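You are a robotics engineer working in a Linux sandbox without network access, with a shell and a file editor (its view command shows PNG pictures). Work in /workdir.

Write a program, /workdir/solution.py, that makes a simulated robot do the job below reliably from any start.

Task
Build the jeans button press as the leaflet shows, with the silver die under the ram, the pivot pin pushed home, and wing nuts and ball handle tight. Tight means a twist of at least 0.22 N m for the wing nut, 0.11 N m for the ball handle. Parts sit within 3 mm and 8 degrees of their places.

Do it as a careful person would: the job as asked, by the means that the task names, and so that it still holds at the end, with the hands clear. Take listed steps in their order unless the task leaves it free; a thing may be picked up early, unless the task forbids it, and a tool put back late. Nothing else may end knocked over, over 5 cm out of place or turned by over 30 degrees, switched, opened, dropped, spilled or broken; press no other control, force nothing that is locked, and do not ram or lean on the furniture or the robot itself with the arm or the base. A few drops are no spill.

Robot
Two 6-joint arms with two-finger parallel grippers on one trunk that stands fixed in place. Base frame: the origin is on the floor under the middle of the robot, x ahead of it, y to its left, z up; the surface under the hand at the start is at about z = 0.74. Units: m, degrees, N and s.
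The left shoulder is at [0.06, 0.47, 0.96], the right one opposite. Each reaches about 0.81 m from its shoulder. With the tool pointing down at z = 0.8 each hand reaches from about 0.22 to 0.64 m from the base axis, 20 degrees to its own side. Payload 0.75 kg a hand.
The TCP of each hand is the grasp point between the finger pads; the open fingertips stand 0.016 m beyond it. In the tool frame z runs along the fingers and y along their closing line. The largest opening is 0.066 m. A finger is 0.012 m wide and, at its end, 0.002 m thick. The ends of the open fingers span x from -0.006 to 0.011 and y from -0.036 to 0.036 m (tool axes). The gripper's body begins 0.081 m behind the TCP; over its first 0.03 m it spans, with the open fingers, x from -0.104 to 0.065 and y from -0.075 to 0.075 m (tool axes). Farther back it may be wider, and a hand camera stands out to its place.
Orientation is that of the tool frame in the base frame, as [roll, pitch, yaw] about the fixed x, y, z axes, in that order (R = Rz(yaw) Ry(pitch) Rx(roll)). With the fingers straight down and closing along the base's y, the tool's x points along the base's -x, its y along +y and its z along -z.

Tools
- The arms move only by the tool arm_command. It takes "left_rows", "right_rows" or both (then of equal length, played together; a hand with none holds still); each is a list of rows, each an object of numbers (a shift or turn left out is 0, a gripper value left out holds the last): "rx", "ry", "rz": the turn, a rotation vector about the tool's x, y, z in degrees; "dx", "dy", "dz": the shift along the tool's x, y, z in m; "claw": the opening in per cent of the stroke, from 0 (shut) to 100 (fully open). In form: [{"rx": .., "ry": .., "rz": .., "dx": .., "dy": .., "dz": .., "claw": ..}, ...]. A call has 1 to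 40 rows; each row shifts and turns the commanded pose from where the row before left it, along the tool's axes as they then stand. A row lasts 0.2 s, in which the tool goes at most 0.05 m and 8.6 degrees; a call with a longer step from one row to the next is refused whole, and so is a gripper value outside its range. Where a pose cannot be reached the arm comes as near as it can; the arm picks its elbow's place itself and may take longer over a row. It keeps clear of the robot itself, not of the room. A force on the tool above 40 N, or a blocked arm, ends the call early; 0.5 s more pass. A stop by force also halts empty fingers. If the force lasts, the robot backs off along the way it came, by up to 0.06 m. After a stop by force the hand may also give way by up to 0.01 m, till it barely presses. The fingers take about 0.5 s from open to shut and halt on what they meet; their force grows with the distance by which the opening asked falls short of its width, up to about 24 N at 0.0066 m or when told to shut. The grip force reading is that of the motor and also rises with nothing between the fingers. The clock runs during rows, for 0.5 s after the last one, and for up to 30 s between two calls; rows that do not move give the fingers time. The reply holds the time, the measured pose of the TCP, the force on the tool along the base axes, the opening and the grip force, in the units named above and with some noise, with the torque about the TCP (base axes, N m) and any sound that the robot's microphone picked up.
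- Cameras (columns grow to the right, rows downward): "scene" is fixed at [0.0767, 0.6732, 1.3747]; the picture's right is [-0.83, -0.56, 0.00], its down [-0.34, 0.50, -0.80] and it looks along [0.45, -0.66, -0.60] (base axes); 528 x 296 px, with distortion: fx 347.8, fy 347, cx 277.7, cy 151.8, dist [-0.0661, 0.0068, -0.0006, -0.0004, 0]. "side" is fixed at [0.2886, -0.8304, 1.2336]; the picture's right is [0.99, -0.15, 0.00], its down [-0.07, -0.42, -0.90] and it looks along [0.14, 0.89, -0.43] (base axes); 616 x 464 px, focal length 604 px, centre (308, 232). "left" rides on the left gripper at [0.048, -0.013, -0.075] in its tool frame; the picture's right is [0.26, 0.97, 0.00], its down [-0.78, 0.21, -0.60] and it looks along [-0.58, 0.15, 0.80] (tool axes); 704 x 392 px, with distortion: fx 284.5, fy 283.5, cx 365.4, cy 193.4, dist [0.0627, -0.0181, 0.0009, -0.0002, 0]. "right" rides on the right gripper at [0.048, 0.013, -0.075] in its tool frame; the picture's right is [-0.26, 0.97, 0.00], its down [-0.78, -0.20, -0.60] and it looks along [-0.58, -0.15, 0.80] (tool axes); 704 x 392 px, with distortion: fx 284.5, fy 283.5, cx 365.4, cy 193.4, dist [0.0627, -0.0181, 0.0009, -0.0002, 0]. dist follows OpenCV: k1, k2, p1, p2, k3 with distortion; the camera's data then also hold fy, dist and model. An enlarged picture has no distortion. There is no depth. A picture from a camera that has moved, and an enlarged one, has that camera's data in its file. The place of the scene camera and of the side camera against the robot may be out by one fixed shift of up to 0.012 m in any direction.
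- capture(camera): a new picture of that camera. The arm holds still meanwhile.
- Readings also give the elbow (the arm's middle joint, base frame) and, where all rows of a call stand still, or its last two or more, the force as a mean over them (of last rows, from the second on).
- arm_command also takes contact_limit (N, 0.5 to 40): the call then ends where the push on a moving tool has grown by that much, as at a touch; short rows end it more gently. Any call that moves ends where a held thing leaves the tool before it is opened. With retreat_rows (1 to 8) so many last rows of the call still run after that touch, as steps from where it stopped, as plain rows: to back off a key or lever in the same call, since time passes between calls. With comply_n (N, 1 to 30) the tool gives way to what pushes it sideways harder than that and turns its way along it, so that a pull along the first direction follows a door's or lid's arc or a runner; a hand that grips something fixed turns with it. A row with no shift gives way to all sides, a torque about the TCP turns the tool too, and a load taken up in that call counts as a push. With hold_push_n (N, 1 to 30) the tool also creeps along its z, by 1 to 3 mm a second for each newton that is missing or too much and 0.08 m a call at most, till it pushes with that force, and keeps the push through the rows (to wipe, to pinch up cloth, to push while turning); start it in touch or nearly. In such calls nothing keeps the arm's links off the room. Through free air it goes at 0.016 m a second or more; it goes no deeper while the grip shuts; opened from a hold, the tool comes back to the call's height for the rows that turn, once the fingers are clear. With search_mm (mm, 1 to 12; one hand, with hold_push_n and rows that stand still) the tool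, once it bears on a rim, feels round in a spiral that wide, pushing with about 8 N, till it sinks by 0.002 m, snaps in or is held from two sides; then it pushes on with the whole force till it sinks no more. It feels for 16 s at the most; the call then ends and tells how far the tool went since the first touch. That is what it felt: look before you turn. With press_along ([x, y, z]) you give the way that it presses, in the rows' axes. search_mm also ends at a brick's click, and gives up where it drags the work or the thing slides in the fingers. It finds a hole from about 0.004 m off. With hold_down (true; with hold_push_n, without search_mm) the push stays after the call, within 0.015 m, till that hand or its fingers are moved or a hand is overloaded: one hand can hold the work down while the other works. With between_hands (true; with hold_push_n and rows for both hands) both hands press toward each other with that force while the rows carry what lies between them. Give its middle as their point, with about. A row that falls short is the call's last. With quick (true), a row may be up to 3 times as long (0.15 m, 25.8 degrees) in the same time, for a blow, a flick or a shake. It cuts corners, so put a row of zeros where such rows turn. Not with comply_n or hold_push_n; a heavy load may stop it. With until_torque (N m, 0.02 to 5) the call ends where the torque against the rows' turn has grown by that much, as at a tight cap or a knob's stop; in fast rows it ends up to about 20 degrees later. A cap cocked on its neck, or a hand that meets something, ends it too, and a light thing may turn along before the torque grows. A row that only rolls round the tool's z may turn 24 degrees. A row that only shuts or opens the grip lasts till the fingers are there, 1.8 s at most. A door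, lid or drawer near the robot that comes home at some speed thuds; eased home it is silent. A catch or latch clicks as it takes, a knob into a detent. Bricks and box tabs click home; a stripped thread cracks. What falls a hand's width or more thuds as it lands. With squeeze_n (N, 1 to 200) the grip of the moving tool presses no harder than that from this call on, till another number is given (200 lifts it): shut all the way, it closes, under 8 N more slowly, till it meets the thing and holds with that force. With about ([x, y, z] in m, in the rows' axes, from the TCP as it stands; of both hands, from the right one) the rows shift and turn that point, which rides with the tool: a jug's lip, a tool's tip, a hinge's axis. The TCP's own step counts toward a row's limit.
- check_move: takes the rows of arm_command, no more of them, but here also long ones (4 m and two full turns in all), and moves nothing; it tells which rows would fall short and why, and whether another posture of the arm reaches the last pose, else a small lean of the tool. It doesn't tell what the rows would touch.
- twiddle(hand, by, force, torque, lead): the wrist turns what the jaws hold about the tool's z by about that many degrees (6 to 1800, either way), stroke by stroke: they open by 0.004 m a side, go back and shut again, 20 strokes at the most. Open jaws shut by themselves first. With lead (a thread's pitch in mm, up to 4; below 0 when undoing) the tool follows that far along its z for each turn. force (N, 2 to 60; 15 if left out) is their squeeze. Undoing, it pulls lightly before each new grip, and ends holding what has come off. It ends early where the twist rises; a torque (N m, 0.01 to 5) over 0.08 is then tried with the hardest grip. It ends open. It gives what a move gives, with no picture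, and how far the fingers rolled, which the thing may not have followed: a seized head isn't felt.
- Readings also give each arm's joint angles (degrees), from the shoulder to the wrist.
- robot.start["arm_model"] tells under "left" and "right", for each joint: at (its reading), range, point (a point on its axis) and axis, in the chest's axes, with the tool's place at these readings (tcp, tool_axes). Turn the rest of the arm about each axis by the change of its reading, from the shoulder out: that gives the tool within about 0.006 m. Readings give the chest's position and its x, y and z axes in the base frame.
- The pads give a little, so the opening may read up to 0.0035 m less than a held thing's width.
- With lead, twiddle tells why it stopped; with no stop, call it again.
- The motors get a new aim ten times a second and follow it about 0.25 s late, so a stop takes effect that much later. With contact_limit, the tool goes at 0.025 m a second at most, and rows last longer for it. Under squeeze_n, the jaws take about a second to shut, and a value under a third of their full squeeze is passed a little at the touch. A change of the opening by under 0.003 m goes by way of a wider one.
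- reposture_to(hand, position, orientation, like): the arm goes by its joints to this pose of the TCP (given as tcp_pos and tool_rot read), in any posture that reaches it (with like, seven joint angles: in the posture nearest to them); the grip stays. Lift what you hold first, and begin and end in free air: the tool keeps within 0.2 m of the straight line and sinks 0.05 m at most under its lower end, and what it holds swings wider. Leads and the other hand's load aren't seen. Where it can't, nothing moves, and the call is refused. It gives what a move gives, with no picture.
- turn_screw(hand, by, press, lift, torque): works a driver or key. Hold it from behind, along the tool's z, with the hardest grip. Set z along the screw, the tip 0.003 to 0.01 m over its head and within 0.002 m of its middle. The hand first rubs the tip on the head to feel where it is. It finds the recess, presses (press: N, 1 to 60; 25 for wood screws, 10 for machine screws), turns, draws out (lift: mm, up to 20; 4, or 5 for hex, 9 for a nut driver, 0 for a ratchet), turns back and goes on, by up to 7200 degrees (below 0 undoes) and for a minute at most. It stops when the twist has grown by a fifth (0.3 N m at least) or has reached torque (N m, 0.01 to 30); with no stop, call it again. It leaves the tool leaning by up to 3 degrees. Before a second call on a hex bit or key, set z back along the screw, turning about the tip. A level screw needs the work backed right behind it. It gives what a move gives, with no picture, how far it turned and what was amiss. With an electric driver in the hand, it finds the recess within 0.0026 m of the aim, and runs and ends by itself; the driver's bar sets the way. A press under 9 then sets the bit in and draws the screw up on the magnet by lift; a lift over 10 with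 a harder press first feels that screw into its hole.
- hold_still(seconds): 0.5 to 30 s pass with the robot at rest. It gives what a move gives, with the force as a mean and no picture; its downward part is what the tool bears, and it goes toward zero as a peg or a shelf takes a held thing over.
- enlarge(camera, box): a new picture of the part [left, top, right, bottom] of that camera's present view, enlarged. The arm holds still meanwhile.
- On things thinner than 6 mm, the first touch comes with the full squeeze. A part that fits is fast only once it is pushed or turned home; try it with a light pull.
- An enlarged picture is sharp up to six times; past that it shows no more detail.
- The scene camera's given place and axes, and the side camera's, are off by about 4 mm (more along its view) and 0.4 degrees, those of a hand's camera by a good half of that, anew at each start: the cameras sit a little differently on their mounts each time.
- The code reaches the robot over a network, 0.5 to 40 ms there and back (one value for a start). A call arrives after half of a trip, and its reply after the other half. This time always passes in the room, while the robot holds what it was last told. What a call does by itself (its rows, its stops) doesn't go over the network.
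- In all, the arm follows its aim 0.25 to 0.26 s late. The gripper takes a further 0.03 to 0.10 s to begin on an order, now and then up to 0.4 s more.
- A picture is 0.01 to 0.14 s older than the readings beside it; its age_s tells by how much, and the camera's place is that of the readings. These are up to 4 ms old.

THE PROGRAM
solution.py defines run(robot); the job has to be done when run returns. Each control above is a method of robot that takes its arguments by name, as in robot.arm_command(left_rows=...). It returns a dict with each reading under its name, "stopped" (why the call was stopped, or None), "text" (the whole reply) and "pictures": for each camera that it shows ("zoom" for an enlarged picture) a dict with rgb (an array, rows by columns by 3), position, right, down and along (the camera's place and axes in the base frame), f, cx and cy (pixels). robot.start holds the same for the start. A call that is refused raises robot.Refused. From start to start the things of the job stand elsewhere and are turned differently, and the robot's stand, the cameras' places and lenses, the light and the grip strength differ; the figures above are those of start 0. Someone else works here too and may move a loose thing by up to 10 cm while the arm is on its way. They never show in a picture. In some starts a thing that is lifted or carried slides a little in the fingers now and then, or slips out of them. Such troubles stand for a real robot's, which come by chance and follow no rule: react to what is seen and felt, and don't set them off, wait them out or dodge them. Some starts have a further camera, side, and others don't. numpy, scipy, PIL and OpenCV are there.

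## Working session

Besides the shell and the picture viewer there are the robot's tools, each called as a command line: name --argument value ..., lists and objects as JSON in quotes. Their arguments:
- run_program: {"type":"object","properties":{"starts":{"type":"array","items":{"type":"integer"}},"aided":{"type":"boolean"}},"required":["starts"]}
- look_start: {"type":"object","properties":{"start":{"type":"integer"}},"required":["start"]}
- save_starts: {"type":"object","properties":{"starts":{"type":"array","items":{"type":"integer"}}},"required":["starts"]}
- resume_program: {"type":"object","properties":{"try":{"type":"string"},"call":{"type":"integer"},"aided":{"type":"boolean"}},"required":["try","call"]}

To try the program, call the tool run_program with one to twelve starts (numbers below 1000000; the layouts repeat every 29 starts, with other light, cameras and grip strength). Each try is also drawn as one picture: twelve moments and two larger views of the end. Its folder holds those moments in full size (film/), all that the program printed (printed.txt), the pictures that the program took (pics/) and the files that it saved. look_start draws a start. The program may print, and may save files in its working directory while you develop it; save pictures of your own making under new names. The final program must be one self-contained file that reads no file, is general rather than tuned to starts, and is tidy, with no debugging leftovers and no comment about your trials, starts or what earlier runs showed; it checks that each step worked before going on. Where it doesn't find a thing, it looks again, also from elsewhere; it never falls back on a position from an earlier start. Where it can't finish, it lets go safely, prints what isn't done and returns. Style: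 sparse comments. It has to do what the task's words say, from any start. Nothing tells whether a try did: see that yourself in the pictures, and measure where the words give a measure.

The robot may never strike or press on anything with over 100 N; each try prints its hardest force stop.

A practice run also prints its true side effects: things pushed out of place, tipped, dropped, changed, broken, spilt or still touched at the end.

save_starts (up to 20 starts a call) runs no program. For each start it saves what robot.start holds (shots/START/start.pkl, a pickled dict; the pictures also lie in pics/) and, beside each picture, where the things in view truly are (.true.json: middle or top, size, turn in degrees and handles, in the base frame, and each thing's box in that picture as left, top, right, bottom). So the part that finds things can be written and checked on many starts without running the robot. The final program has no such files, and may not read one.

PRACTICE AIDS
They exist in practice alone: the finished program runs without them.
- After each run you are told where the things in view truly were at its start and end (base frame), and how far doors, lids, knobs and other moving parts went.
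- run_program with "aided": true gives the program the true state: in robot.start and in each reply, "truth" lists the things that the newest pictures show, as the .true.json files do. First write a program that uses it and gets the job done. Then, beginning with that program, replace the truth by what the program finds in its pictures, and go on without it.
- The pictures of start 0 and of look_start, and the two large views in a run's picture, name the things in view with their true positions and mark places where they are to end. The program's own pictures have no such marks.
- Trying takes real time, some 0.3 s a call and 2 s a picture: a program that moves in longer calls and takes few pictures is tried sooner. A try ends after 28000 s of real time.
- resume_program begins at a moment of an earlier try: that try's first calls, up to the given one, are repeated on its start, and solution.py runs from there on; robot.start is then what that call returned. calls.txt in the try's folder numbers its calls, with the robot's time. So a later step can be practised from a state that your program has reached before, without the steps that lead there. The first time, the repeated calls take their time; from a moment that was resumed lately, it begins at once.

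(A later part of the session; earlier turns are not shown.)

```bash
cd /workdir && cat src/fit.py src/arm.py
```

```text
def edge_points(view, shape, T, blockers, count):
    """The shape's visible edges: points in the world, their pixels, and unit normals in the picture."""
    eye = view.T[:3, 3]
    P, along = shape.outline(apply(inv(T), eye), count * (8 if shape.radius > 0.06 else 1))
    P, along = apply(T, P), along @ T[:3, :3].T
    px = view.project(P)
    keep = view.inside(px, 3) & ((P - eye) @ view.T[:3, 2] > 0.02)
    keep &= np.diff(np.floor(np.cumsum(keep) * min(1, count / (keep.sum() + 1e-9))), prepend=0) > 0
    for other, place, grow in [(shape, T, -0.0002)] + list(blockers) + view.blockers:
        if keep.any():
            back = inv(place)
            keep[keep] = ~other.hides(apply(back, P[keep]), apply(back, eye), grow)
    P, px = P[keep], px[keep]
    d = view.project(P + along[keep] * 1e-4) - px
    return P, px, d[:, ::-1] * [1, -1] / (np.linalg.norm(d, axis=1, keepdims=True) + 1e-9)


def edges_near(view, px, normal, reach, most=4):
    """Offsets along each normal at which the picture has an edge, and how clear these edges are."""
    coarse = max(1.0, reach / 14)
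    step = 0.7 * coarse
    offsets = np.arange(-int(reach / step) - 2, int(reach / step) + 3) * step
    line = px[:, None] + offsets[:, None] * normal[:, None]
    side = (normal[:, ::-1] * [1, -1])[:, None] * 1.6 * coarse
    img = view.blurred(0.7 * coarse)
    one, two, three = (sample(img, line + k * side) for k in (-1, 0, 1))
    mean = (one + two + three) / 3
    level = np.sqrt(mean[:, 1:-1].mean(2) / 120 + 0.15)
    across = np.linalg.norm(mean[:, 2:] - mean[:, :-2], axis=2) / level
    slant = np.linalg.norm(one - three, axis=2)[:, 1:-1] * (step / 1.6 / coarse) / level
    lo, mid, hi = across[:, :-2], across[:, 1:-1], across[:, 2:]
    clear = mid ** 2 / (mid ** 2 + 12 ** 2 + 12 * slant[:, 1:-1] ** 2) * ((mid > lo) & (mid >= hi))
    where = offsets[2:-2] + step * np.clip(0.5 * (lo - hi) / np.minimum(lo - 2 * mid + hi, -1e-6), -0.5, 0.5)
    clear = clear * view.inside(line[:, 2:-2], 1) * (0.5 + 0.5 * mid / (mid.max(1, keepdims=True) + 1e-6))
    best = np.argsort(-clear, axis=1)[:, :most]
    return np.take_along_axis(where, best, 1), np.take_along_axis(clear, best, 1)


def leeway(shift, turn, axes=np.eye(3)):
    """Information matrix of a pose known to so many mm and degrees along the given axes."""
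    B = np.kron(np.eye(2), axes)
    return B @ np.diag(1 / np.r_[np.broadcast_to(shift, 3) * 1e-3, np.radians(np.broadcast_to(turn, 3))] ** 2) @ B.T


def fit_shape(views, shape, T, prior, reach=0.004, blockers=(), count=260, pivot=None, expected=None):
    """Moves T till the shape's edges lie on those in the pictures.

    Returns the pose, the share of the edges that were found, and how many were in view.
    """
    pivot = shape.middle if pivot is None else np.asarray(pivot, float)
    expected = T if expected is None else expected
    share, total = 0.0, 0
    for span in (reach, reach * 0.6, max(reach * 0.25, 0.0006), 0.0005):
        centre = apply(T, pivot)
        rows = []
        for view in views:
            P, px, normal = edge_points(view, shape, T, blockers, count)
            if len(P) < 4:
                continue
            slope = np.column_stack([np.sum((view.project(P + e * 1e-5) - px) * normal, 1) for e in np.eye(3)]) * 1e5
            width = max(span * view.f[0] / np.linalg.norm(centre - view.T[:3, 3]), 2.0)
            rows.append((np.hstack([slope, np.cross(P - centre, slope)]), *edges_near(view, px, normal, width * 1.3),
                         np.full(len(P), width), np.full(len(P), max(0.7, 0.00015 * np.linalg.norm(slope, axis=1).mean()))))
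        if not rows:
            return T, 0.0, 0
        J, where, clear, width, floor = (np.concatenate(column) for column in zip(*rows))
        off = np.r_[centre - apply(expected, pivot), rotvec(T[:3, :3] @ expected[:3, :3].T)]
        x = np.zeros(6)
        for part in (0.6, 0.5, 0.4, 0.3, 0.25, 0.2):
            sigma = np.maximum(width * part, floor)
            miss = where - (J @ x)[:, None]
            like = clear * np.exp(-0.5 * (miss / sigma[:, None]) ** 2)
            like /= like.sum(1, keepdims=True) + 0.15
            w = like.sum(1) / (2.5 * floor * np.sqrt(sigma / floor)) ** 2
            pull = np.sum(like * miss, 1) / (like.sum(1) + 1e-9)
            x += np.linalg.solve((J.T * w) @ J + prior, J.T @ (w * pull) - prior @ (off + x))
        R = rot(x[3:])
        T = pose(R, centre + x[:3] - R @ centre) @ T
        miss = (where - (J @ x)[:, None]) / (1.6 * floor[:, None])
        share, total = float(np.mean(np.max(np.minimum(clear * 1.6, 1) * np.exp(-0.5 * miss ** 2), 1))), len(J)
    return T, share, total


MASS = {'frame': (0.55, (0.009, 0, 0.055)), 'ram': (0.1, (0, 0, 0.05)), 'lever': (0.12, (0.01, 0, 0.01))}


class Halted(Exception):
    """A move was ended early by the robot."""


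def weights(across, tilt, way=UP, along=None, twist=None):
    """Weights for a shift and a turn that matter from so many mm and degrees on, across and along a way."""
    A, W = np.outer(way, way), np.zeros((6, 6))
    W[:3, :3] = ((np.eye(3) - A) / across + A / (along or across)) * 1000
    W[3:, 3:] = ((np.eye(3) - np.outer(UP, UP)) / tilt + np.outer(UP, UP) / (twist or tilt)) / DEG
    return W


class Arm:
    """One arm: its calibration against the board, and moves that allow for the joints' friction.

    The world's frame is the board's: its top is at BOARD_Z and its grid lines lie at multiples of GRID.
    """

    STICK = np.radians([0.2, 0.28, 0.35, 0.45, 0.35, 0.45])
    SPREAD = np.r_[np.full(6, 1.6 * DEG), np.full(3, 0.5 * DEG), np.full(3, 0.003), 0.1, 0.1, 0.005]

    def __init__(self, robot, side):
        self.robot, self.side = robot, side
        self.sign = 1 if side == 'left' else -1
        start = robot.start
        self.chain = Chain(np.round(np.add(start['arm_model'][side]['point'][1], start['chest position']), 3))
        self.take(start)
        self.aim = self.told
        self.lens = inv(self.told) @ View(start['pictures'][side]).told
        self.bias, self.errors = np.zeros(6), np.zeros(15)
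        self.sightings = []
        self.calibrated = False
        self.learnt = np.zeros((2, 6))
        self.held = self.hold = None
        self.in_step = self.parked = False

    def take(self, reply):
        side = self.side
        self.told = pose(Rotation.from_euler('xyz', reply[side + '_tool_rot'], degrees=True).as_matrix(), reply[side + '_tcp_pos'])
        q = np.radians(np.delete(reply[side + '_joint angles'], 2)) * [-self.sign, 1, 1, -self.sign, 1, -self.sign]
        T, axes, points = self.chain.frames(q)
        J = np.vstack([np.cross(axes, T[:3, 3] - points).T * 14, axes.T, np.eye(6)])
        miss = np.r_[(self.told[:3, 3] - T[:3, 3]) * 14, rotvec(self.told[:3, :3] @ T[:3, :3].T), np.zeros(6)]
        self.q = q + np.linalg.lstsq(J, miss, rcond=None)[0]
        self.width = reply[side + '_gripper_width']
        self.torque = np.array(reply[side + '_ft_torque'])

    def fk(self, q, errors=None):
        e = self.errors if errors is None else errors
        return shifted(self.chain.fk(q + e[:6]), e[12:])

    def solve(self, T, near=None):
        """Joint readings for one pose or many, the stretch of the arm, and how far the joints are from their limits."""
        q, stretch = self.chain.solve(pose(None, -self.errors[12:]) @ T, near)
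        q = q - self.errors[:6]
        return q, stretch, np.minimum(q - Chain.LOW, Chain.HIGH - q).min(-1)

    def ik(self, T, near=None, reach=0.6):
        q, stretch, spare = self.solve(T, near)
        return q if 0.15 < stretch < reach and spare > 0 else None

    @property
    def heavy(self):
        return bool(self.held) and self.held[0].kind == 'frame'

    @property
    def twist(self):
        """The torque with which the tool turns clockwise about the vertical: the mean of two ways to reckon it."""
        along = self.told[:3, 2]
        return (self.torque[2] + self.torque @ along / along[2]) / 2

    @property
    def tool(self):
        return self.fk(self.q)

    def camera(self, q, told, errors=None):
        e = self.errors if errors is None else errors
        return self.fk(q, e) @ pose(rot(e[6:9]), e[9:12]) @ inv(self.chain.fk(q)) @ nudge(told, -self.bias)

    def eye(self, tool):
        return tool @ pose(rot(self.errors[6:9]), self.errors[9:12]) @ self.lens

    def facing(self, point, distance, yaw, slant, spin=0.0):
        """The tool's pose at which its camera sees the point above the fingers, looking toward yaw."""
        ray = rot_z(yaw) @ [math.sin(slant), 0, -math.cos(slant)]
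        right = rot(ray * spin) @ rot_z(yaw)[:, 1]
        R = np.column_stack([right, np.cross(ray, right), ray]) @ rot([-0.38, 0, 0])
        return pose(R, point - ray * distance) @ inv(self.eye(np.eye(4)))

    def _seen(self, picture):
        view = View(picture)
        view.arm, view.q = self, self.q
        view.fingers = fingers(round(self.width * 1000))
        return self.locate(view)

    def locate(self, view):
        view.T = self.camera(view.q, view.told)
        view.tool = view.T @ inv(self.eye(np.eye(4)))
        view.blockers = [(view.fingers, view.tool, 0.0005)]
        return view

    def look(self):
        return self._seen(self.robot.capture(camera=self.side)['pictures'][self.side])

    def zoom(self, points, border=0.008):
        """An enlarged picture of these points, or None if they are out of view."""
        whole = View(self.robot.start['pictures'][self.side])
        whole.T = self.eye(self.tool)
        px = whole.project(points)
        if not whole.inside(px).any():
            return None
        size = np.array([whole.w, whole.h])
        rim = border * whole.f[0] / np.linalg.norm(np.mean(points, 0) - whole.T[:3, 3])
        low, high = np.maximum(px.min(0) - rim, 0), np.minimum(px.max(0) + rim, size)
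        half = size / 2 * np.clip(np.max((high - low) / size), 1 / 5, 1)
        centre = np.clip((low + high) / 2, half, size - half)
        return self.enlarged([*(centre - half), *(centre + half)])

    def enlarged(self, box):
        return self._seen(self.robot.enlarge(camera=self.side, box=[float(v) for v in box])['pictures']['zoom'])

    def _misses(self, sighting, errors):
        q, told, T, _ = sighting
        C = self.camera(q, told, errors)
        return np.r_[T[:3, 3] - C[:3, 3], rotvec(T[:3, :3] @ C[:3, :3].T)]

    def _solve(self, rounds, blur=0.0):
        """Fits the arm's errors to the sightings; blur is the further doubt about their place along the board."""
        slopes = [np.column_stack([self._misses(s, self.errors) - self._misses(s, self.errors + d * 1e-5) for d in np.eye(15)]) * 1e5
                  for s in self.sightings]
        for gate in rounds:
            H, pull = np.diag(self.SPREAD ** -2), -self.errors / self.SPREAD ** 2
            for sighting, J in zip(self.sightings, slopes):
                miss = self._misses(sighting, self.errors)
                miss[:2] = (miss[:2] + GRID / 2) % GRID - GRID / 2
                W = np.linalg.inv(sighting[3] + np.diag([blur ** 2] * 2 + [0] * 4))
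                W = W / (1 + miss @ W @ miss / gate)
                H, pull = H + J.T @ W @ J, pull + J.T @ W @ miss
            self.errors = self.errors + np.linalg.solve(H, pull)

    def sight(self, view):
        """Notes where the board's grid puts the camera of this picture."""
        found = fit_grid(view, view.T, 0.03 if self.calibrated else 0.1)
        if found is not None:
            noise = 6 * np.linalg.inv(found[1] + np.eye(6)) + np.diag([0.0003] * 3 + [0.06 * DEG] * 3) ** 2
            self.sightings.append((view.q, view.told, found[0], noise))
        return found is not None

    def calibrate(self):
        if not self.calibrated:
            self._solve((1e5, 1e3, 100, 30), blur=1.0)
            phases = [np.exp(2j * np.pi / GRID * self._misses(s, self.errors)[:2]) for s in self.sightings]
            self.errors[12:14] += np.angle(np.sum(phases, 0)) * GRID / (2 * np.pi)
            self._solve((30, 30), blur=0.003)
            self._solve((100, 30, 30))
            self.calibrated = True
        self._solve((30, 30))

    def gauge_lens(self, views):
        """Takes the camera's place on the hand, and the bias of its readings, from pictures made at rest."""
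        due = [self.chain.fk(view.q) @ self.lens for view in views]
        A = np.vstack([np.hstack([T[:3, :3], np.eye(3)]) for T in due] + [0.3 * np.eye(6)])
        misses = [np.column_stack([view.told[:3, 3] - T[:3, 3], rotvec(view.told[:3, :3] @ T[:3, :3].T)]) for view, T in zip(views, due)]
        x = np.linalg.lstsq(A, np.vstack(misses + [np.zeros((6, 2))]), rcond=None)[0]
        self.lens, self.bias = self.lens @ pose(rot(x[:3, 1]), x[:3, 0]), x[3:].T.ravel()

    def turned_to(self, limb, R, near):
        """The joint angles with this waist, shoulder and elbow at which the tool's axes are R, or None."""
        T = self.fk(np.r_[limb, 0, 0, 0])
        return self.ik(pose(R, T[:3, 3] + (R[:, 2] - T[:3, 2]) * Chain.HAND), near, 0.605)

    def toil(self, q, held):
        """The shoulder's load as a share of what it is sure to lift."""
        return -self.band(q, held)[0, 1] / (4.55 * DEG) + self.learnt[0, 1] / (4.55 * DEG)

    def band(self, q, held=None):
        """How far the aim must lead each joint to turn it backward and forward."""
        T, axes, points = self.chain.frames(q)
        out = np.cross(axes[1], UP)
        elbow, wrist, tip = (np.array([points[2], points[3], T[:3, 3]]) - points[0]) @ out
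        weight = 4.7 * elbow + 5.5 * (wrist - elbow) + 1.3 * (tip - wrist)
        sag = np.zeros(6)
        if held or self.held:
            kind, G = held or (self.held[0].kind, self.held[1])
            mass, centre = MASS.get(kind, (0.02, (0, 0, 0)))
            sag = np.sum(np.cross(apply(T @ G, centre) - points, UP * 9.8 * mass) * axes, 1)
        edges = np.radians([[-0.13, -weight, -0.55, 0, -0.25, -0.1], [0.13, 0.45 - 0.35 * weight, -0.05, 0, 0.05, 0.1]])
        return edges + sag / [[1e9, 74, 170, 32, 75, 15], [1e9, 210, 280, 32, 75, 15]] + self.learnt

    def _order(self, aim):
        """Gives the motors these angles; for short ways only."""
        self.aim = self.chain.fk(aim)
        like = np.insert(np.degrees(aim) * [-self.sign, 1, 1, -self.sign, 1, -self.sign], 2, 0)
        self._check(self.robot.reposture_to(
            hand=self.side, position=self.aim[:3, 3].tolist(), like=like.tolist(),
            orientation=Rotation.from_matrix(self.aim[:3, :3]).as_euler('xyz', degrees=True).tolist()))
        self.in_step = True

    def resync(self):
        self._order(self.q + self.band(self.q).mean(0))

    def _check(self, reply):
        self.take(reply)
        if reply['stopped']:
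            self.aim, self.in_step = self.chain.fk(self.q + self.band(self.q).mean(0)), False
            raise Halted(reply['stopped'])

    def _send(self, rows, **options):
        for first in range(0, len(rows), 40):
            self._check(self.robot.arm_command(**{self.side + '_rows': rows[first:first + 40]}, **options))

    def _rows_to(self, q):
        return self._rows_toward(self.chain.fk(q))

    def _rows_toward(self, goal):
        start, rows = self.aim, []
        count = 1 + int(max(np.linalg.norm(goal[:3, 3] - start[:3, 3]) / 0.048, angle_between(start, goal) / (8.4 * DEG)))
        for k in range(count):
            T = between(start, goal, (k + 1) / count)
            step = inv(self.aim) @ T
            rows.append(dict(zip(('dx', 'dy', 'dz', 'rx', 'ry', 'rz'), np.r_[step[:3, 3], np.degrees(rotvec(step[:3, :3]))].tolist())))
            self.aim = T
        return rows

    def drive(self, path, pace=0.03, free=True, rest=False, opening=None, corners=False, **options):
        """Follows joint waypoints at pace m a row. In free air the friction is learnt; rest takes the strain off at the end."""
        first = last = self.q
        way, rows = np.full(6, 0.5), []
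        for goal in path:
            A, B = self.chain.fk(last), self.chain.fk(goal)
            turn = max(angle_between(A, B), np.abs(goal - last).max() * 0.7)
            count = 1 + int(max(np.linalg.norm(B[:3, 3] - A[:3, 3]) / pace, turn / min(7.5 * DEG, pace * 5)))
            before, way = way, np.where(np.abs(goal - last) > 0.02 * DEG, goal > last, way)
            for k in range(0 if corners or before[1] == 0.5 else 1, count + 1):
                q = last + (goal - last) * k / count
                low, high = self.band(q)
                rows += self._rows_to(q + low + (high - low) * way)
            first, last = last, goal
        rows += [{}]
        if rest:
            rows += self._rows_to(last + (low + high) / 2)
        if opening is not None:
            rows[0]['claw'] = min(100.0, 100 * opening / STROKE)
        self._send(rows, **options)
        if free:
            self._learn(first, last, way, 0.3 if rest else 0.6)

    def _learn(self, first, goal, way, gain):
        T, axes, points = self.chain.frames(self.q)
        short = goal - self.q
        short[:3] = np.linalg.solve(np.cross(axes, T[:3, 3] - points)[:3].T, self.chain.fk(goal)[:3, 3] - T[:3, 3])
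        short = np.clip(short, -0.8 * DEG, 0.8 * DEG)
        self.learnt[:, 3:] += 0.12 * short[3:] * (abs(goal[4]) > 0.4)
        for j in range(3):
            if way[j] != 0.5:
                self.learnt[int(way[j]), j] += short[j] * gain * (1 if abs(goal[j] - first[j]) > 0.2 * DEG else 0.5)

    def line(self, T, start=None, q=None):
        """Joint waypoints of a straight way to T, or None."""
        start, q = (self.tool, self.q) if start is None else (start, q)
        count = 1 + int(max(np.linalg.norm(T[:3, 3] - start[:3, 3]) / 0.012, angle_between(start, T) / (6 * DEG)))
        path = []
        for k in range(count):
            before, q = q, self.ik(between(start, T, (k + 1) / count), q, 0.604)
            if q is None or np.abs(q - before).max() > 0.6:
                return None
            path.append(q)
        return path

    def slide(self, T, **options):
        path = self.line(T)
        if path is None:
            raise Halted('out of reach')
        self.drive(path, **options)

    def levers(self, point):
        """How a point of the tool shifts and turns with each joint."""
        T, axes, points = self.chain.frames(self.q)
        return np.vstack([np.cross(axes, apply(T, point) - points).T, axes.T])

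    def step(self, change, free=True, keep=0.5):
        """Turns the joints a little; keep is the share of their last shortfall that is still pushed for."""
        before, (low, high) = self.q, self.band(self.q)
        aim, sign = self.chain.solve(self.aim, before)[0], np.sign(change) * (np.abs(change) > 0.02 * DEG)
        edge = np.where(sign > 0, high, low)
        lead = change + keep * sign * np.maximum(sign * (aim - before - edge), 0)
        aim = np.where(sign == 0, aim, before + edge + lead)
        self._order(aim)
        left = (lead - self.q + before) * sign
        moved = (self.q - before) * sign > 0.4 * self.STICK
        gain = free * np.where(moved, 0.35, 0.3 * (left > self.STICK)) * np.abs(sign)
        self.learnt[(sign > 0).astype(int), np.arange(6)] += gain * sign * np.clip(left, -0.6 * DEG, 0.6 * DEG)

    def nudge(self, shift, turn, point, weights, free=True, keep=0.5):
        """Shifts and turns the tool a little about a point, with the joints whose sticking matters least."""
        A, wanted = weights @ self.levers(point), weights @ np.r_[shift, turn]
        lag = self.chain.solve(self.aim, self.q)[0] - self.q
        low, high = self.band(self.q)
        options = []
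        for moving in itertools.product((0, 1), (0, 1), (0, 1), (0, 1), (0, 1), (1,)):
            B = A * moving
            change = np.linalg.solve(B.T @ B + np.eye(6) / (3 * DEG) ** 2, B.T @ wanted)
            slack = np.maximum(np.where(change > 0, high - lag, lag - low), 0)
            doubt = (0.3 * self.STICK) ** 2 + (0.12 * slack) ** 2 + (self.heavy and change[1] < 0) * np.eye(6)[1]
            options.append((np.sum((B @ change - wanted) ** 2) + np.sum(B * B, 0) @ doubt, change))
        self.step(min(options[1:], key=lambda option: option[0])[1], free, keep)

    def miss(self, T, point):
        """The shift of a point of the tool, and the turn, that would bring it to T."""
        now = self.tool
        return apply(T, point) - apply(now, point), rotvec(T[:3, :3] @ now[:3, :3].T)

    def settle(self, T, within=0.001, point=(0.003, 0, 0.012), tries=8):
        """Corrects till the given point of the tool is that near its place in T."""
        for _ in range(tries):
            shift, turn = self.miss(T, point)
            if np.linalg.norm(shift) < within:
                return True
            self.nudge(shift * min(1, 0.008 / np.linalg.norm(shift)), turn, point, weights(0.5, 0.8))
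        return False

    def jaws(self, opening, squeeze=200):
        self._send([{'claw': min(100.0, 100 * opening / STROKE)}], squeeze_n=squeeze)
```

```bash
cd /workdir && cat src/scene.py src/plan.py
```

```text
class Setback(Exception):
    """A step did not work and has to be taken up again."""


X, Y, Z = (1, 0, 0), (0, 1, 0), (0, 0, 1)
# Where a part is gripped: centre, closing axis, width, how far the fingertips reach past the centre (mm), and a price.
GRIPS = {
    'frame': [((28, 0, 134), X, 27.4, 13, 0), ((22, 0, 134), Y, 26, 13, 0.4)],
    'washer': [((0, 0, 1), Y, 18, 2.5, 0)],
    'wing nut': [((0, 0, 12.5), X, 33.6, 5, 0), ((0, 0, 7), Y, 14, 3, 0), ((0, 0, 7), (1, 2, 0), 14, 3, 2), ((0, 0, 7), (-1, 2, 0), 14, 3, 2)],
    'silver die': [((0, 0, 19.5), Y, 22, 5, 0)],
    'brass die': [((0, 0, 19.5), Y, 18, 5, 0)],
    'black die': [((0, 0, 19.5), Y, 18, 5, 0)],
    'spring': [((0, 0, 17), Y, 18.4, 5, 0)],
    'ram': [((0, 0, 80), Y, 22, 6, 0)],
    'lever': [((10, 0, 12), Y, 11.6, 5.5, 0), ((10, 0, 9.3), Z, 18.6, 3, 1)],
    'pin': [((0, 0, 41), Y, 17, 4.5, 0)],
    'ball': [((0, 0, 21.5), Y, 32, 7, 0)],
}
# The ways a part can rest on the table, as turns about its x and y (degrees).
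RESTS = {
    'frame': [(0, 0), (85, 0), (-85, 0)],
    'washer': [(0, 0)],
    'wing nut': [(0, 0), (121, 0), (180, 0)],
    'silver die': [(0, 0), (0, 90), (0, 180)],
    'brass die': [(0, 0), (0, 90), (0, 180)],
    'black die': [(0, 0), (0, 90), (0, 180)],
    'spring': [(0, 0), (0, 90)],
    'ram': [(0, 0), (0, 86), (0, 180)],
    'lever': [(0, 0), (90, 0), (-90, 0)],
    'pin': [(90, 0), (180, 0)],
    'ball': [(0, 0), (0, 69), (0, 180)],
}
# The ways a part may be put down between two grips, and their prices.
PAUSES = {
    'frame': [((0, 0), 0)], 'washer': [((0, 0), 3)], 'wing nut': [((0, 0), 0), ((121, 0), 3), ((22, 0), 2)],
    'silver die': [((0, 0), 1), ((0, 90), 1)], 'brass die': [((0, 0), 1), ((0, 90), 1)], 'black die': [((0, 0), 1), ((0, 90), 1)],
    'spring': [((0, 0), 0), ((0, 90), 2)], 'ram': [((0, 86), 0)], 'lever': [((0, 0), 0), ((90, 0), 2), ((-90, 0), 2)],
    'pin': [((90, 0), 0)], 'ball': [((0, 0), 0), ((0, 69), 3)],
}
# Patches of the board (cm from its middle), in each of which the freest spot is a place to put things down.
CELLS = (((-17, -14, -11), (-8, -4, 0, 4), (7, 9, 11), (13, 15)),
         ((-29, -26, -23), (-20, -17, -14), (-11, -8, -5), (-2, 0, 2), (5, 8, 11), (14, 17, 20), (23, 26, 29)))
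SPINS = {'frame': 1, 'lever': 1, 'wing nut': 2}
LIFT = 0.03


class Part:
    def __init__(self, kind, T=None):
        self.kind, self.shape, self.T = kind, SHAPES[kind], T
        self.built = False

    @property
    def centre(self):
        return apply(self.T, self.shape.middle)


class Scene:
    def __init__(self):
        self.board, self.holders, self.base = Part('board'), Part('holders'), Part('base')
        self.parts = [Part(kind) for kind in ('frame', 'washer', 'washer', 'wing nut', 'wing nut', 'silver die', 'brass die',
                                              'black die', 'spring', 'ram', 'lever', 'pin', 'ball')]
        self.frame = self.parts[0]

    def things(self, *but):
        return [p for p in [self.holders, self.base] + self.parts if p.T is not None and p not in but]

    def points(self, *but):
        P = np.vstack([apply(p.T, p.shape.skin) for p in self.things(*but)])
        return P[P[:, 2] > BOARD_Z + 0.001]

    def level(self, P, rim=0.0):
        on_board = np.all(np.abs(P[..., :2] - self.board.T[:2, 3]) < np.add((0.21, 0.34), rim), -1)
        return np.where(on_board, BOARD_Z, TABLE_Z)

    def room(self, P):
        """The least gap between these points and the table, the leaflet behind the board, and the robot's stand."""
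        leaflet = self.board.T[0, 3] + 0.222 + 0.45 * (P[:, 2] - TABLE_Z) - P[:, 0]
        return min((P[:, 2] - self.level(P, 0.002)).min(), leaflet.min(), np.maximum(P[:, 0] - 0.205, P[:, 2] - 0.86).min())

    def rest(self, kind, way, yaw, place):
        """The pose of a part that rests with its middle over this place."""
        shape, R = SHAPES[kind], rot_z(yaw) @ rot(np.radians([*way, 0]))
        x, y = np.asarray(place)[:2] - (R @ shape.middle)[:2]
        return pose(R, [x, y, self.level(np.asarray(place)) - (shape.corners @ R[2]).min()])


class Space:
    """The free room for one arm, among the given points."""

    def __init__(self, scene, arm, points):
        self.scene, self.arm, self.points = scene, arm, points
        self.high = points[points[:, 2] > 0.82]
        self.palm = palm(-arm.sign)

    def gap(self, T, opening, held=None):
        local = apply(inv(T), self.points)
        local = local[(np.abs(local - (-0.02, 0, -0.11)) < (0.115, 0.1, 0.155)).all(1)]
        gap = 0.025
        for shape, spare, near in ((fingers(round(opening * 1000)), 0, (local[:, 2] > -0.1) & (np.abs(local[:, 0]) < 0.055)),
                                   (self.palm, 0.005, local[:, 2] < -0.045)):
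            gap = min(gap, self.scene.room(apply(T, shape.corners)) - spare)
            if near.any():
                gap = min(gap, shape.gap(local[near]).min() - spare)
        if held is not None:
            gap = min(gap, self.gap_of(held[0], T @ held[1]))
        return gap

    def gap_of(self, shape, T, table=True):
        local = apply(inv(T), self.points)
        local = local[np.abs(local - shape.middle).max(1) < shape.radius + 0.02]
        return min(self.scene.room(apply(T, shape.corners)) if table else 1, shape.gap(local).min() if len(local) else 1)

    def forearm(self, q):
        elbow, wrist = self.arm.chain.frames(q)[2][2:4] + self.arm.errors[12:]
        if not len(self.high):
            return 1.0
        share = np.clip((self.high - elbow) @ (wrist - elbow) / 0.09, 0, 1)
        return np.linalg.norm(self.high - elbow - share[:, None] * (wrist - elbow), axis=1).min() - 0.045

    def route(self, start, goal, opening, held=None, margin=0.018):
        """Joint waypoints that keep clear of everything, or None."""
        arm = self.arm

        def gap(q):
            return min(self.gap(arm.fk(q), opening, held), self.forearm(q))

        ends = [(arm.fk(q), min(gap(q), 0.004) - 0.0015) for q in (start, goal)]

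        def free(q):
            T = arm.fk(q)
            need = min([margin] + [least + 7 * margin * np.linalg.norm(T[:3, 3] - E[:3, 3]) for E, least in ends])
            return T[0, 3] > 0.17 and T[1, 3] * arm.sign > -0.36 and gap(q) >= need

        def clear(a, b):
            count = 2 + int(np.abs(b - a) @ (0.7, 0.7, 0.5, 0.25, 0.25, 0.12) / 0.012)
            return all(free(a + (b - a) * k / count) for k in sorted(range(1, count + 1), key=lambda k: -(k & -k)))

        def exits(q):
            T, found = arm.fk(q), []
            ways = [UP, -T[:3, 2]] + [unit(v * (1, 1, 0)) for v in (-T[:3, 2], T[:3, 3] - self.scene.base.centre)]
            for far, way in [(0, UP)] + list(itertools.product((0.04, 0.09), ways)):
                out = arm.ik(shifted(T, way * far), q)
                if out is None or np.abs(out - q).max() > 0.7 or (far and not clear(q, out)):
                    continue
                path = [out] if far else []
                found.append((far, path))
                for k in range(1, 5):
                    higher = out - np.radians([0, 7, 0, 0, 0, 0])
                    if not clear(out, higher):
                        break
                    out = higher
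                    found.append((far + 0.06 * k + 0.01, path + [out]))
            return found

        if clear(start, goal):
            return [goal]
        pairs = sorted(itertools.product(exits(start), exits(goal)), key=lambda p: p[0][0] + p[1][0])
        for (_, out), (_, home) in pairs[:60] + pairs[60::5]:
            if clear((out or [start])[-1], (home or [goal])[-1]):
                return out + home[::-1] + [goal]
        return self.route(start, goal, opening, held, margin / 2) if margin > 0.005 else None

    def carry(self, start, goal, hold, G):
        """Joint waypoints that bear the frame upright and spare the shoulder, or None."""
        arm, held = self.arm, ('frame', G)
        A, B = arm.fk(start), arm.fk(goal)
        M = B[:3, :3] @ A[:3, :3].T
        yaw = math.atan2(M[1, 0] - M[0, 1], M[0, 0] + M[1, 1])
        ends = [(T, min(self.gap(T, hold.width, (SHAPES['frame'], G)), 0.004) - 0.002) for T in (A, B)]

        def follow(lift, turn):
            up = np.array([0, 0, -lift * DEG])
            limbs, path = [start[:3], start[:3] + up, goal[:3] + up, goal[:3]], [start]
            for leg in range(3):
                count = 1 + int(max(np.abs(limbs[leg + 1] - limbs[leg]).max() / 0.03, (leg == 1) * abs(turn) / 0.07))
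                for share in np.arange(1, count + 1) / count:
                    done = np.clip(leg - 1 + share, 0, 1)
                    R = rot_z(turn * done) @ between(A, pose(rot_z(-yaw)) @ B, done)[:3, :3]
                    q = arm.turned_to(limbs[leg] + (limbs[leg + 1] - limbs[leg]) * share, R, path[-1])
                    if q is None or np.abs(q - path[-1]).max() > 0.35:
                        return None
                    if q[1] < min(start[1] - 0.005, path[-1][1] - 1e-6) and arm.toil(q, held) > 0.97:
                        return None
                    path.append(q)
            return path[1:] if np.abs(path[-1] - goal).max() < 0.01 else None

        def free(q, margin):
            T = arm.fk(q)
            need = min([margin] + [least + 12 * margin * np.linalg.norm(T[:3, 3] - E[:3, 3]) for E, least in ends])
            return min(self.gap(T, hold.width, (SHAPES['frame'], G)), self.forearm(q)) >= need

        paths = [follow(lift, turn) for lift in (0, 4, 8, 12, 17, 23) for turn in (yaw, yaw - math.copysign(2 * math.pi, yaw))]
        return next((path for margin in (0.024, 0.012) for path in paths[2:] + paths[:2] if path and all(free(q, margin) for q in path)), None)


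class Hold:
    """One way to have a part in the fingers; G is the part's pose in the tool's frame."""

    def __init__(self, arm, kind, grip, pitch, flip):
        centre, axis, width, depth, self.price = grip
        y = unit(axis)
        z = rot(y * pitch) @ ((0, 1, 0) if y[2] else -UP)
        R = np.column_stack([np.cross(y * flip, z), y * flip, z])
        self.G = inv(pose(R, (centre - R @ (3.2, 0, 16.5 - depth)) / 1000))
        self.arm, self.kind, self.grip, self.pitch, self.flip = arm, kind, grip, pitch, flip
        self.centre, self.width = np.divide(centre, 1000), width / 1000
        self.corners = np.vstack([fingers(round(width) + 6).corners, palm(-arm.sign).corners])

    def fits(self):
        own, shut = apply(self.G, SHAPES[self.kind].skin), fingers(round(self.width * 1000) + 3)
        return min(shape.gap(own + (0, 0, back)).min() for shape in (shut, palm(-self.arm.sign)) for back in (0, 0.01, 0.025)) > 0

    def entry(self):
        """How far back the fingers are clear of the part."""
        own = apply(self.G, SHAPES[self.kind].skin)
        return max(0.04, 0.028 - own[np.abs(own[:, :2]).max(1) < 0.04, 2].min())


def holds(arm, kind):
    pitches = range(-170 if kind in ('frame', 'lever') else 0, 181, 10)
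    return [Hold(arm, kind, grip, pitch * DEG, flip) for grip in GRIPS[kind] for pitch in pitches for flip in (1, -1)]


def strain(arm, T, near=None):
    """How awkward one pose or many are for fine work; about 1 near a limit."""
    q, stretch, spare = arm.solve(T, near)
    bend, rise = np.abs(q[..., 4]), T[..., 2, 2]
    cost = ((np.maximum(np.maximum(stretch - 0.54, 0.27 - stretch), 0) / 0.045) ** 2 + (np.maximum(30 * DEG - bend, 0) / (18 * DEG)) ** 2
            + (np.maximum(14 * DEG - spare, 0) / (10 * DEG)) ** 2 + 0.5 * (1 + rise) + 0.05 * q[..., 3] ** 2)
    return np.where((bend < 5 * DEG) | (spare < 1 * DEG) | (stretch > 0.595) | (stretch < 0.16) | (rise > 0.2), np.inf, cost)


class Stance:
    """The arm with a hold on a part that lies at P: it comes along its fingers and leaves by rise, or the other way round."""

    def __init__(self, hold, P, rise, slack):
        self.hold, self.P, self.rise, self.opening = hold, P, rise, hold.width + 2 * slack
        self.T = P @ inv(hold.G)
        self.entry, self.lifted = shifted(self.T, -self.T[:3, 2] * hold.entry), shifted(self.T, rise)
        self.q = hold.arm.solve(self.T)[0]
        self.q_entry, self.q_lifted = (hold.arm.ik(T, self.q) for T in (self.entry, self.lifted))
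        self.q_over = self.q_lifted
        if hold.kind == 'frame' and self.q_lifted is not None:
            self.q_lifted, self.q_over = (hold.arm.turned_to(self.q[:3] - (0, lean, rise[2] / Chain.FORE - 1.2 * lean), self.T[:3, :3], self.q)
                                          for lean in (0, 2 * DEG))

    def widen(self, lying):
        """Opens the fingers so far that they pass a part that lies askew; False if they cannot."""
        own = apply(inv(self.T) @ lying, SHAPES[self.hold.kind].skin)
        while self.opening < STROKE - 0.002:
            if min(fingers(round(self.opening * 1000)).gap(own + (0, 0, back)).min() for back in (0, 0.008, 0.02)) > 0.003:
                return True
            self.opening += 0.003
        return False

    def price(self, space):
        """What narrow gaps and an awkward way in or out cost."""
        hold = self.hold
        if not hold.fits or any(q is None or np.abs(q - self.q).max() > 0.8 for q in (self.q_entry, self.q_lifted, self.q_over)):
            return math.inf
        gap = space.forearm(self.q)
        for T, opening in ((self.T, self.opening), (self.T, hold.width), (self.entry, self.opening),
                           (between(self.T, self.entry, 0.4), self.opening), (self.lifted, hold.width)):
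            gap = min(gap, space.gap(T, opening))
            if gap < 0.0003:
                return math.inf
        toil = max(hold.arm.toil(self.q, (hold.kind, hold.G)) - 0.92, 0)
        return 1.5 * (max(0.006 - gap, 0) / 0.005) ** 2 + 0.3 * min(float(strain(hold.arm, self.lifted, self.q)), 10) + 4 * toil


class Station:
    """A place where a part is picked up or put down: the poses that will do, and the cost of each hold on each."""

    def __init__(self, P, rise, spins, slack, price=0.0, seat=None):
        self.P, self.rise, self.slack, self.price, self.seat = P, np.asarray(rise, float), slack, price, seat
        self.poses = [P @ pose(rot_z(2 * math.pi * k / spins)) for k in range(spins)]
        self.prices, self.plain = [0.0] * spins, spins
        self.stances = {}

    def loosen(self, askew=False):
        """Adds grips that are a little high; with askew also those that turn the lever as the fingers shut."""
        for height in (0.0015, 0.003):
            self.poses += [shifted(P, UP * height) for P in self.poses[:self.plain]]
            self.prices += [0.8 + 500 * height] * self.plain
        centre = apply(self.P, np.divide(GRIPS['lever'][0][0], 1000))
        for yaw, roll, height in itertools.product((0, -15, 15, -25, 25, -35, 35, -45, 45) * askew, (0, -8, 8, -16, 16, -24, 24), (0, 2)):
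            P = turned(turned(self.P, centre, self.P[:3, 0] * roll * DEG), centre, UP * yaw * DEG)
            self.poses.append(shifted(P, UP * (height + abs(roll) / 10) / 1000))
            self.prices.append(1 + (yaw / 25) ** 2 + (roll / 14) ** 2 + height)
        return self

    def rate(self, grips, spaces):
        self.spaces, self.costs = spaces, []
        for arm, group in itertools.groupby(grips, lambda hold: hold.arm):
            group = list(group)
            T = np.array(self.poses)[None] @ np.array([inv(hold.G) for hold in group])[:, None]
            cost = strain(arm, T) + np.array([hold.price for hold in group])[:, None] + self.prices
            lowest = (T[..., 2, :3] @ np.array([hold.corners.T for hold in group])).min(-1) + T[..., 2, 3]
            cost[lowest < spaces[arm].scene.level(self.P[:3, 3])] = np.inf
            if self.seat:
                ray = T[..., :3, :3] @ unit((0, 0, 0.012) - arm.lens[:3, 3])
                cost += 0.8 * (1 - np.abs(ray @ unit(self.rise)))
            self.costs.append(cost)
        self.costs = np.vstack(self.costs)
        return self

    def check(self, grips, h):
        """Checks the cheapest pose for a hold against the room; returns its stance if that had been done before."""
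        k, hold = int(self.costs[h].argmin()), grips[h]
        if (h, k) in self.stances:
            return self.stances[h, k]
        space = self.spaces[hold.arm]
        stance = self.stances[h, k] = Stance(hold, self.poses[k], self.rise, self.slack)
        if k >= 3 * self.plain and not (stance.widen(self.P) and space.gap_of(SHAPES[hold.kind], stance.P, False) > 0.004):
            self.costs[h, k] = math.inf
        else:
            self.costs[h, k] += stance.price(space)
        if self.seat and self.costs[h, k] < math.inf:
            self.costs[h, k] += self.seat(stance, space)
        return None


def cheapest_chain(stations, grips, fewest, most):
    """The cost of the best way from the first station to the last in so many legs, and its first pick and put."""
    least = np.array([station.costs.min(1) for station in stations])
    prices, last = np.array([station.price for station in stations]), len(stations) - 1
    no_first_put, no_pick = np.zeros(least.shape), np.zeros(least.shape)

    @functools.lru_cache(None)
    def linked(source, goal, h):
        hold, ends = grips[h], (stations[source].check(grips, h).q_lifted, stations[goal].check(grips, h).q_over)
        return hold.kind != 'frame' or stations[source].spaces[hold.arm].carry(*ends, hold, hold.G) is not None

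    while True:
        spent, layers = np.r_[0, np.full(last, np.inf)], []
        for legs in range(1, most + 1):
            picked = spent[:, None] + least + no_pick
            put = picked.min(0) + least + prices[:, None] + (no_first_put if legs == 1 else 0)
            layers.append((put[last].min() if legs >= fewest else math.inf, picked.argmin(0), put.argmin(1)))
            spent = np.r_[np.inf, put[1:last].min(1), np.inf]
        count = int(np.argmin([layer[0] for layer in layers]))
        if layers[count][0] == math.inf:
            return math.inf, None, None
        chain, k = [], last
        for _, source, hold in layers[count::-1]:
            chain.insert(0, (source[hold[k]], k, hold[k]))
            k = chain[0][0]
        ends = [(last, chain[-1][2])] + [(k, h) for *both, h in chain for k in both]
        unchecked = next(((k, h) for k, h in ends if stations[k].check(grips, h) is None), None)
        if unchecked:
            least[unchecked] = stations[unchecked[0]].costs[unchecked[1]].min()
            continue
        source, goal, h = next((leg for leg in chain[::-1] if not linked(*leg)), (None,) * 3)
        if source is None:
            return (layers[count][0], *(stations[k].check(grips, chain[0][2]) for k in chain[0][:2]))
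        (no_pick[source] if source else no_first_put[goal])[h] = math.inf


def free_stations(scene, kind, space):
    """Stations on free parts of the board at which a part can be put down to be gripped anew."""
    shape, found = SHAPES[kind], []
    taken = cKDTree(space.points[:, :2])
    for way, price in PAUSES[kind]:
        count = 1 if way == (0, 0) and kind not in SPINS else 18
        for yaw in np.arange(count) * 2 * math.pi / count:
            P = scene.rest(kind, way, yaw, scene.board.T[:3, 3])
            foot = apply(P, shape.skin)[:, :2]
            foot = foot[np.unique(np.round(foot / 0.008), axis=0, return_index=True)[1]]
            for xs, ys in itertools.product(*CELLS):
                places = np.array(list(itertools.product(xs, ys))) / 100
                room = np.minimum(taken.query(foot + places[:, None], distance_upper_bound=0.05)[0].min(1), 0.05)
                room[np.any(np.abs(foot + places[:, None] - scene.board.T[:2, 3]) > (0.205, 0.335), (1, 2))] = 0
                if room.max() > 0.014:
                    station = Station(shifted(P, (*places[room.argmax()], 0)), UP * LIFT, SPINS.get(kind, 12 if count > 1 else 24),
                                      0.005, 2.5 + price + 0.012 / room.max())
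                    found.append(station.loosen() if price > 2 else station)
    return found


def plan_transfer(scene, arms, part, goal, coming=None):
    """The first pick and put on a part's way to the goal station, and whether that put is the last.

    With coming, the points of what is yet to be built: the move that gets the part out from behind it, or None if it can stay.
    """
    points = scene.points(part)
    now = {arm: Space(scene, arm, points) for arm in arms}
    later = now if coming is None else {arm: Space(scene, arm, np.vstack([points, coming])) for arm in arms}
    grips = [hold for arm in arms for hold in holds(arm, part.kind)]

    def start(spaces):
        return Station(part.T, UP * LIFT, SPINS.get(part.kind, 24), 0.005).loosen(part.kind == 'lever').rate(grips, spaces)

    first = start(later)
    cost, pick, put = cheapest_chain([first, goal.rate(grips, later)], grips, 1, 1)
    if cost > 5.5:
        pauses = [station.rate(grips, later) for station in free_stations(scene, part.kind, later[arms[0]])]
        cost, pick, put = cheapest_chain([first] + pauses + [goal], grips, 1, 3)
        if coming is not None:
            sooner, pick, put = cheapest_chain([start(now)] + pauses + [goal], grips, 2, 3)
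            note('stage?', part.kind, cost, sooner)
            if sooner < cost - 0.2:
                return pick, put, False
    if coming is not None:
        return None
    if pick is None:
        raise Setback('no way to grip the ' + part.kind)
    note('plan', part.kind, pick.hold.arm.side, pick.hold.grip[:2], round(pick.hold.pitch / DEG), pick.hold.flip, cost, put in goal.stances.values())
    return pick, put, put in goal.stances.values()


ARC = 6 * DEG
SPREAD = 0.044


def arc(space, T, q, S, opening, steps, margin=0.003):
    """Joint waypoints that take the tool from T round the z axis of S as far as there is room; clockwise for steps above 0."""
    path = []
    for k in range(1, abs(steps) + 1):
        U = turned(T, S[:3, 3], -S[:3, 2] * math.copysign(k * ARC, steps))
        before, q = q, space.arm.ik(U, q, 0.59)
        if q is None or np.abs(q - before).max() > 0.4 or abs(q[4]) < 14 * DEG or min(space.gap(U, opening), space.forearm(q)) < margin:
            break
        path.append(q)
    return path


class Orbit:
    """An arc round a screw's axis along which an arm can turn the part with one hold: from the spin high down to low."""

    def __init__(self, hold, high, path, price):
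        self.hold, self.high, self.low, self.path, self.price = hold, high, high - ARC * (len(path) - 1), path, price

    def pose(self, S, spin):
        return S @ pose(rot_z(spin)) @ inv(self.hold.G)

    def joints(self, S, spin):
        return self.hold.arm.solve(self.pose(S, spin), self.path[int(np.clip((self.high - spin) / ARC, 0, len(self.path) - 1))])[0]

    def way(self, S, start, end, skew=np.zeros(3)):
        shares = np.linspace(0, 1, 2 + int(abs(end - start) / ARC))[1:]
        return [self.joints(shifted(S, skew * share), start + (end - start) * share) for share in shares]

    def stroke(self, wings, firm):
        """Where a stroke begins on wings at this spin (or None), and how far it turns them.

        The fingers grip the hub up to 20 degrees off the wings and their tips at 90; a firm stroke needs the angles between.
        """
        if wings is None:
            return self.high, self.high - self.low
        least, most = np.radians((0, 76) if firm else (-20, 98))
        ahead = (wings - self.high - least) % math.pi + least
        start, ahead = (self.high, ahead) if ahead < most else (self.high - (math.pi + least - ahead), least)
        gain = start - self.low + (ahead - 25 * DEG) * (ahead < 25 * DEG if firm else 25 * DEG < ahead < 70 * DEG)
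        return start, (min(gain, 50 * DEG) if firm else gain) if start - self.low > 2 * ARC else -math.inf


def orbits(spaces, kind, S):
    found = []
    spaces = [Space(space.scene, space.arm, space.points[space.points[:, 2] > S[2, 3] + 0.009]) for space in spaces]
    for space, pitch, flip in itertools.product(spaces, (12, 18, 24, 30, 37, 45, 55), (1, -1)):
        hold = Hold(space.arm, kind, GRIPS[kind][kind == 'wing nut'], pitch * DEG, flip)
        poses = np.array([S @ pose(rot_z(-k * ARC)) @ inv(hold.G) for k in range(60)])
        cost, (q, stretch, spare) = strain(space.arm, poses), space.arm.solve(poses)
        _, far, left = space.arm.solve(poses @ pose(None, (0, 0, -0.035)))
        cost[(stretch > 0.587) | (far > 0.594) | (np.minimum(spare, left) < 4 * DEG)] = np.inf
        cost += [c < 4 and 4 * max(1.4 - 200 * min(space.gap(T, SPREAD), space.forearm(j)), 0) ** 2 for c, T, j in zip(cost, poses, q)]
        for limit in (1.5, 4):
            linked = (np.abs(q - np.roll(q, -1, 0)).max(1) < 0.3) & (cost < limit) & np.roll(cost < limit, -1)
            for first in np.flatnonzero(linked & ~np.roll(linked, 1)):
                k = (first + np.arange(min(np.argmin(np.roll(linked, -first)), 30) + 1)) % 60
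                if len(k) > 5:
                    found.append(Orbit(hold, -first * ARC, q[k], cost[k].mean() + 0.3 * cost[k].max() + 0.03 * max(pitch - 24, 0)))
    return found


def best_stroke(choices, current, wings, firm):
    """The orbit and the start of the stroke that gains most."""
    def worth(orbit):
        return (orbit.stroke(wings, firm)[1] + 0.5 * (orbit.high - orbit.low) * (not firm)) / DEG - 8 * orbit.price + 45 * (orbit is current)

    orbit = max(choices, key=worth, default=None)
    if orbit is None or worth(orbit) == -math.inf:
        raise Setback('no way to turn the part')
    return orbit, orbit.stroke(wings, firm)[0]


def plan_pinch(spaces, frame, short):
    """An arm and a pose, in the frame's axes, whose fingers span the pin's head and the far cheek beside the pin's tip."""
    options = []
    for space, pitch, flip in itertools.product(spaces, range(-90, 91, 10), (1, -1)):
        out = rot_y(pitch * DEG) @ UP
        y = unit(5 * out + (0, 46, 0)) * flip
        z = -unit(out - y * (out @ y))
        R = np.column_stack([np.cross(y, z), y, z])
        local = pose(R, ((28, -9.5 - 250 * short, 158.2) + 3.5 * out - R @ (3.2, 0, 16.5)) / 1000)
        T = frame @ local
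        q = space.arm.ik(shifted(T, -T[:3, 2] * 0.04), space.arm.solve(T)[0])
        if q is not None and min(space.gap(T, STROKE), space.forearm(q)) > 0.001:
            options.append((float(strain(space.arm, T)), space.arm, local, q))
    if min([math.inf] + [option[0] for option in options]) == math.inf:
        raise Setback('no way to push the pin')
    return min(options, key=lambda option: option[0])[1:]
```

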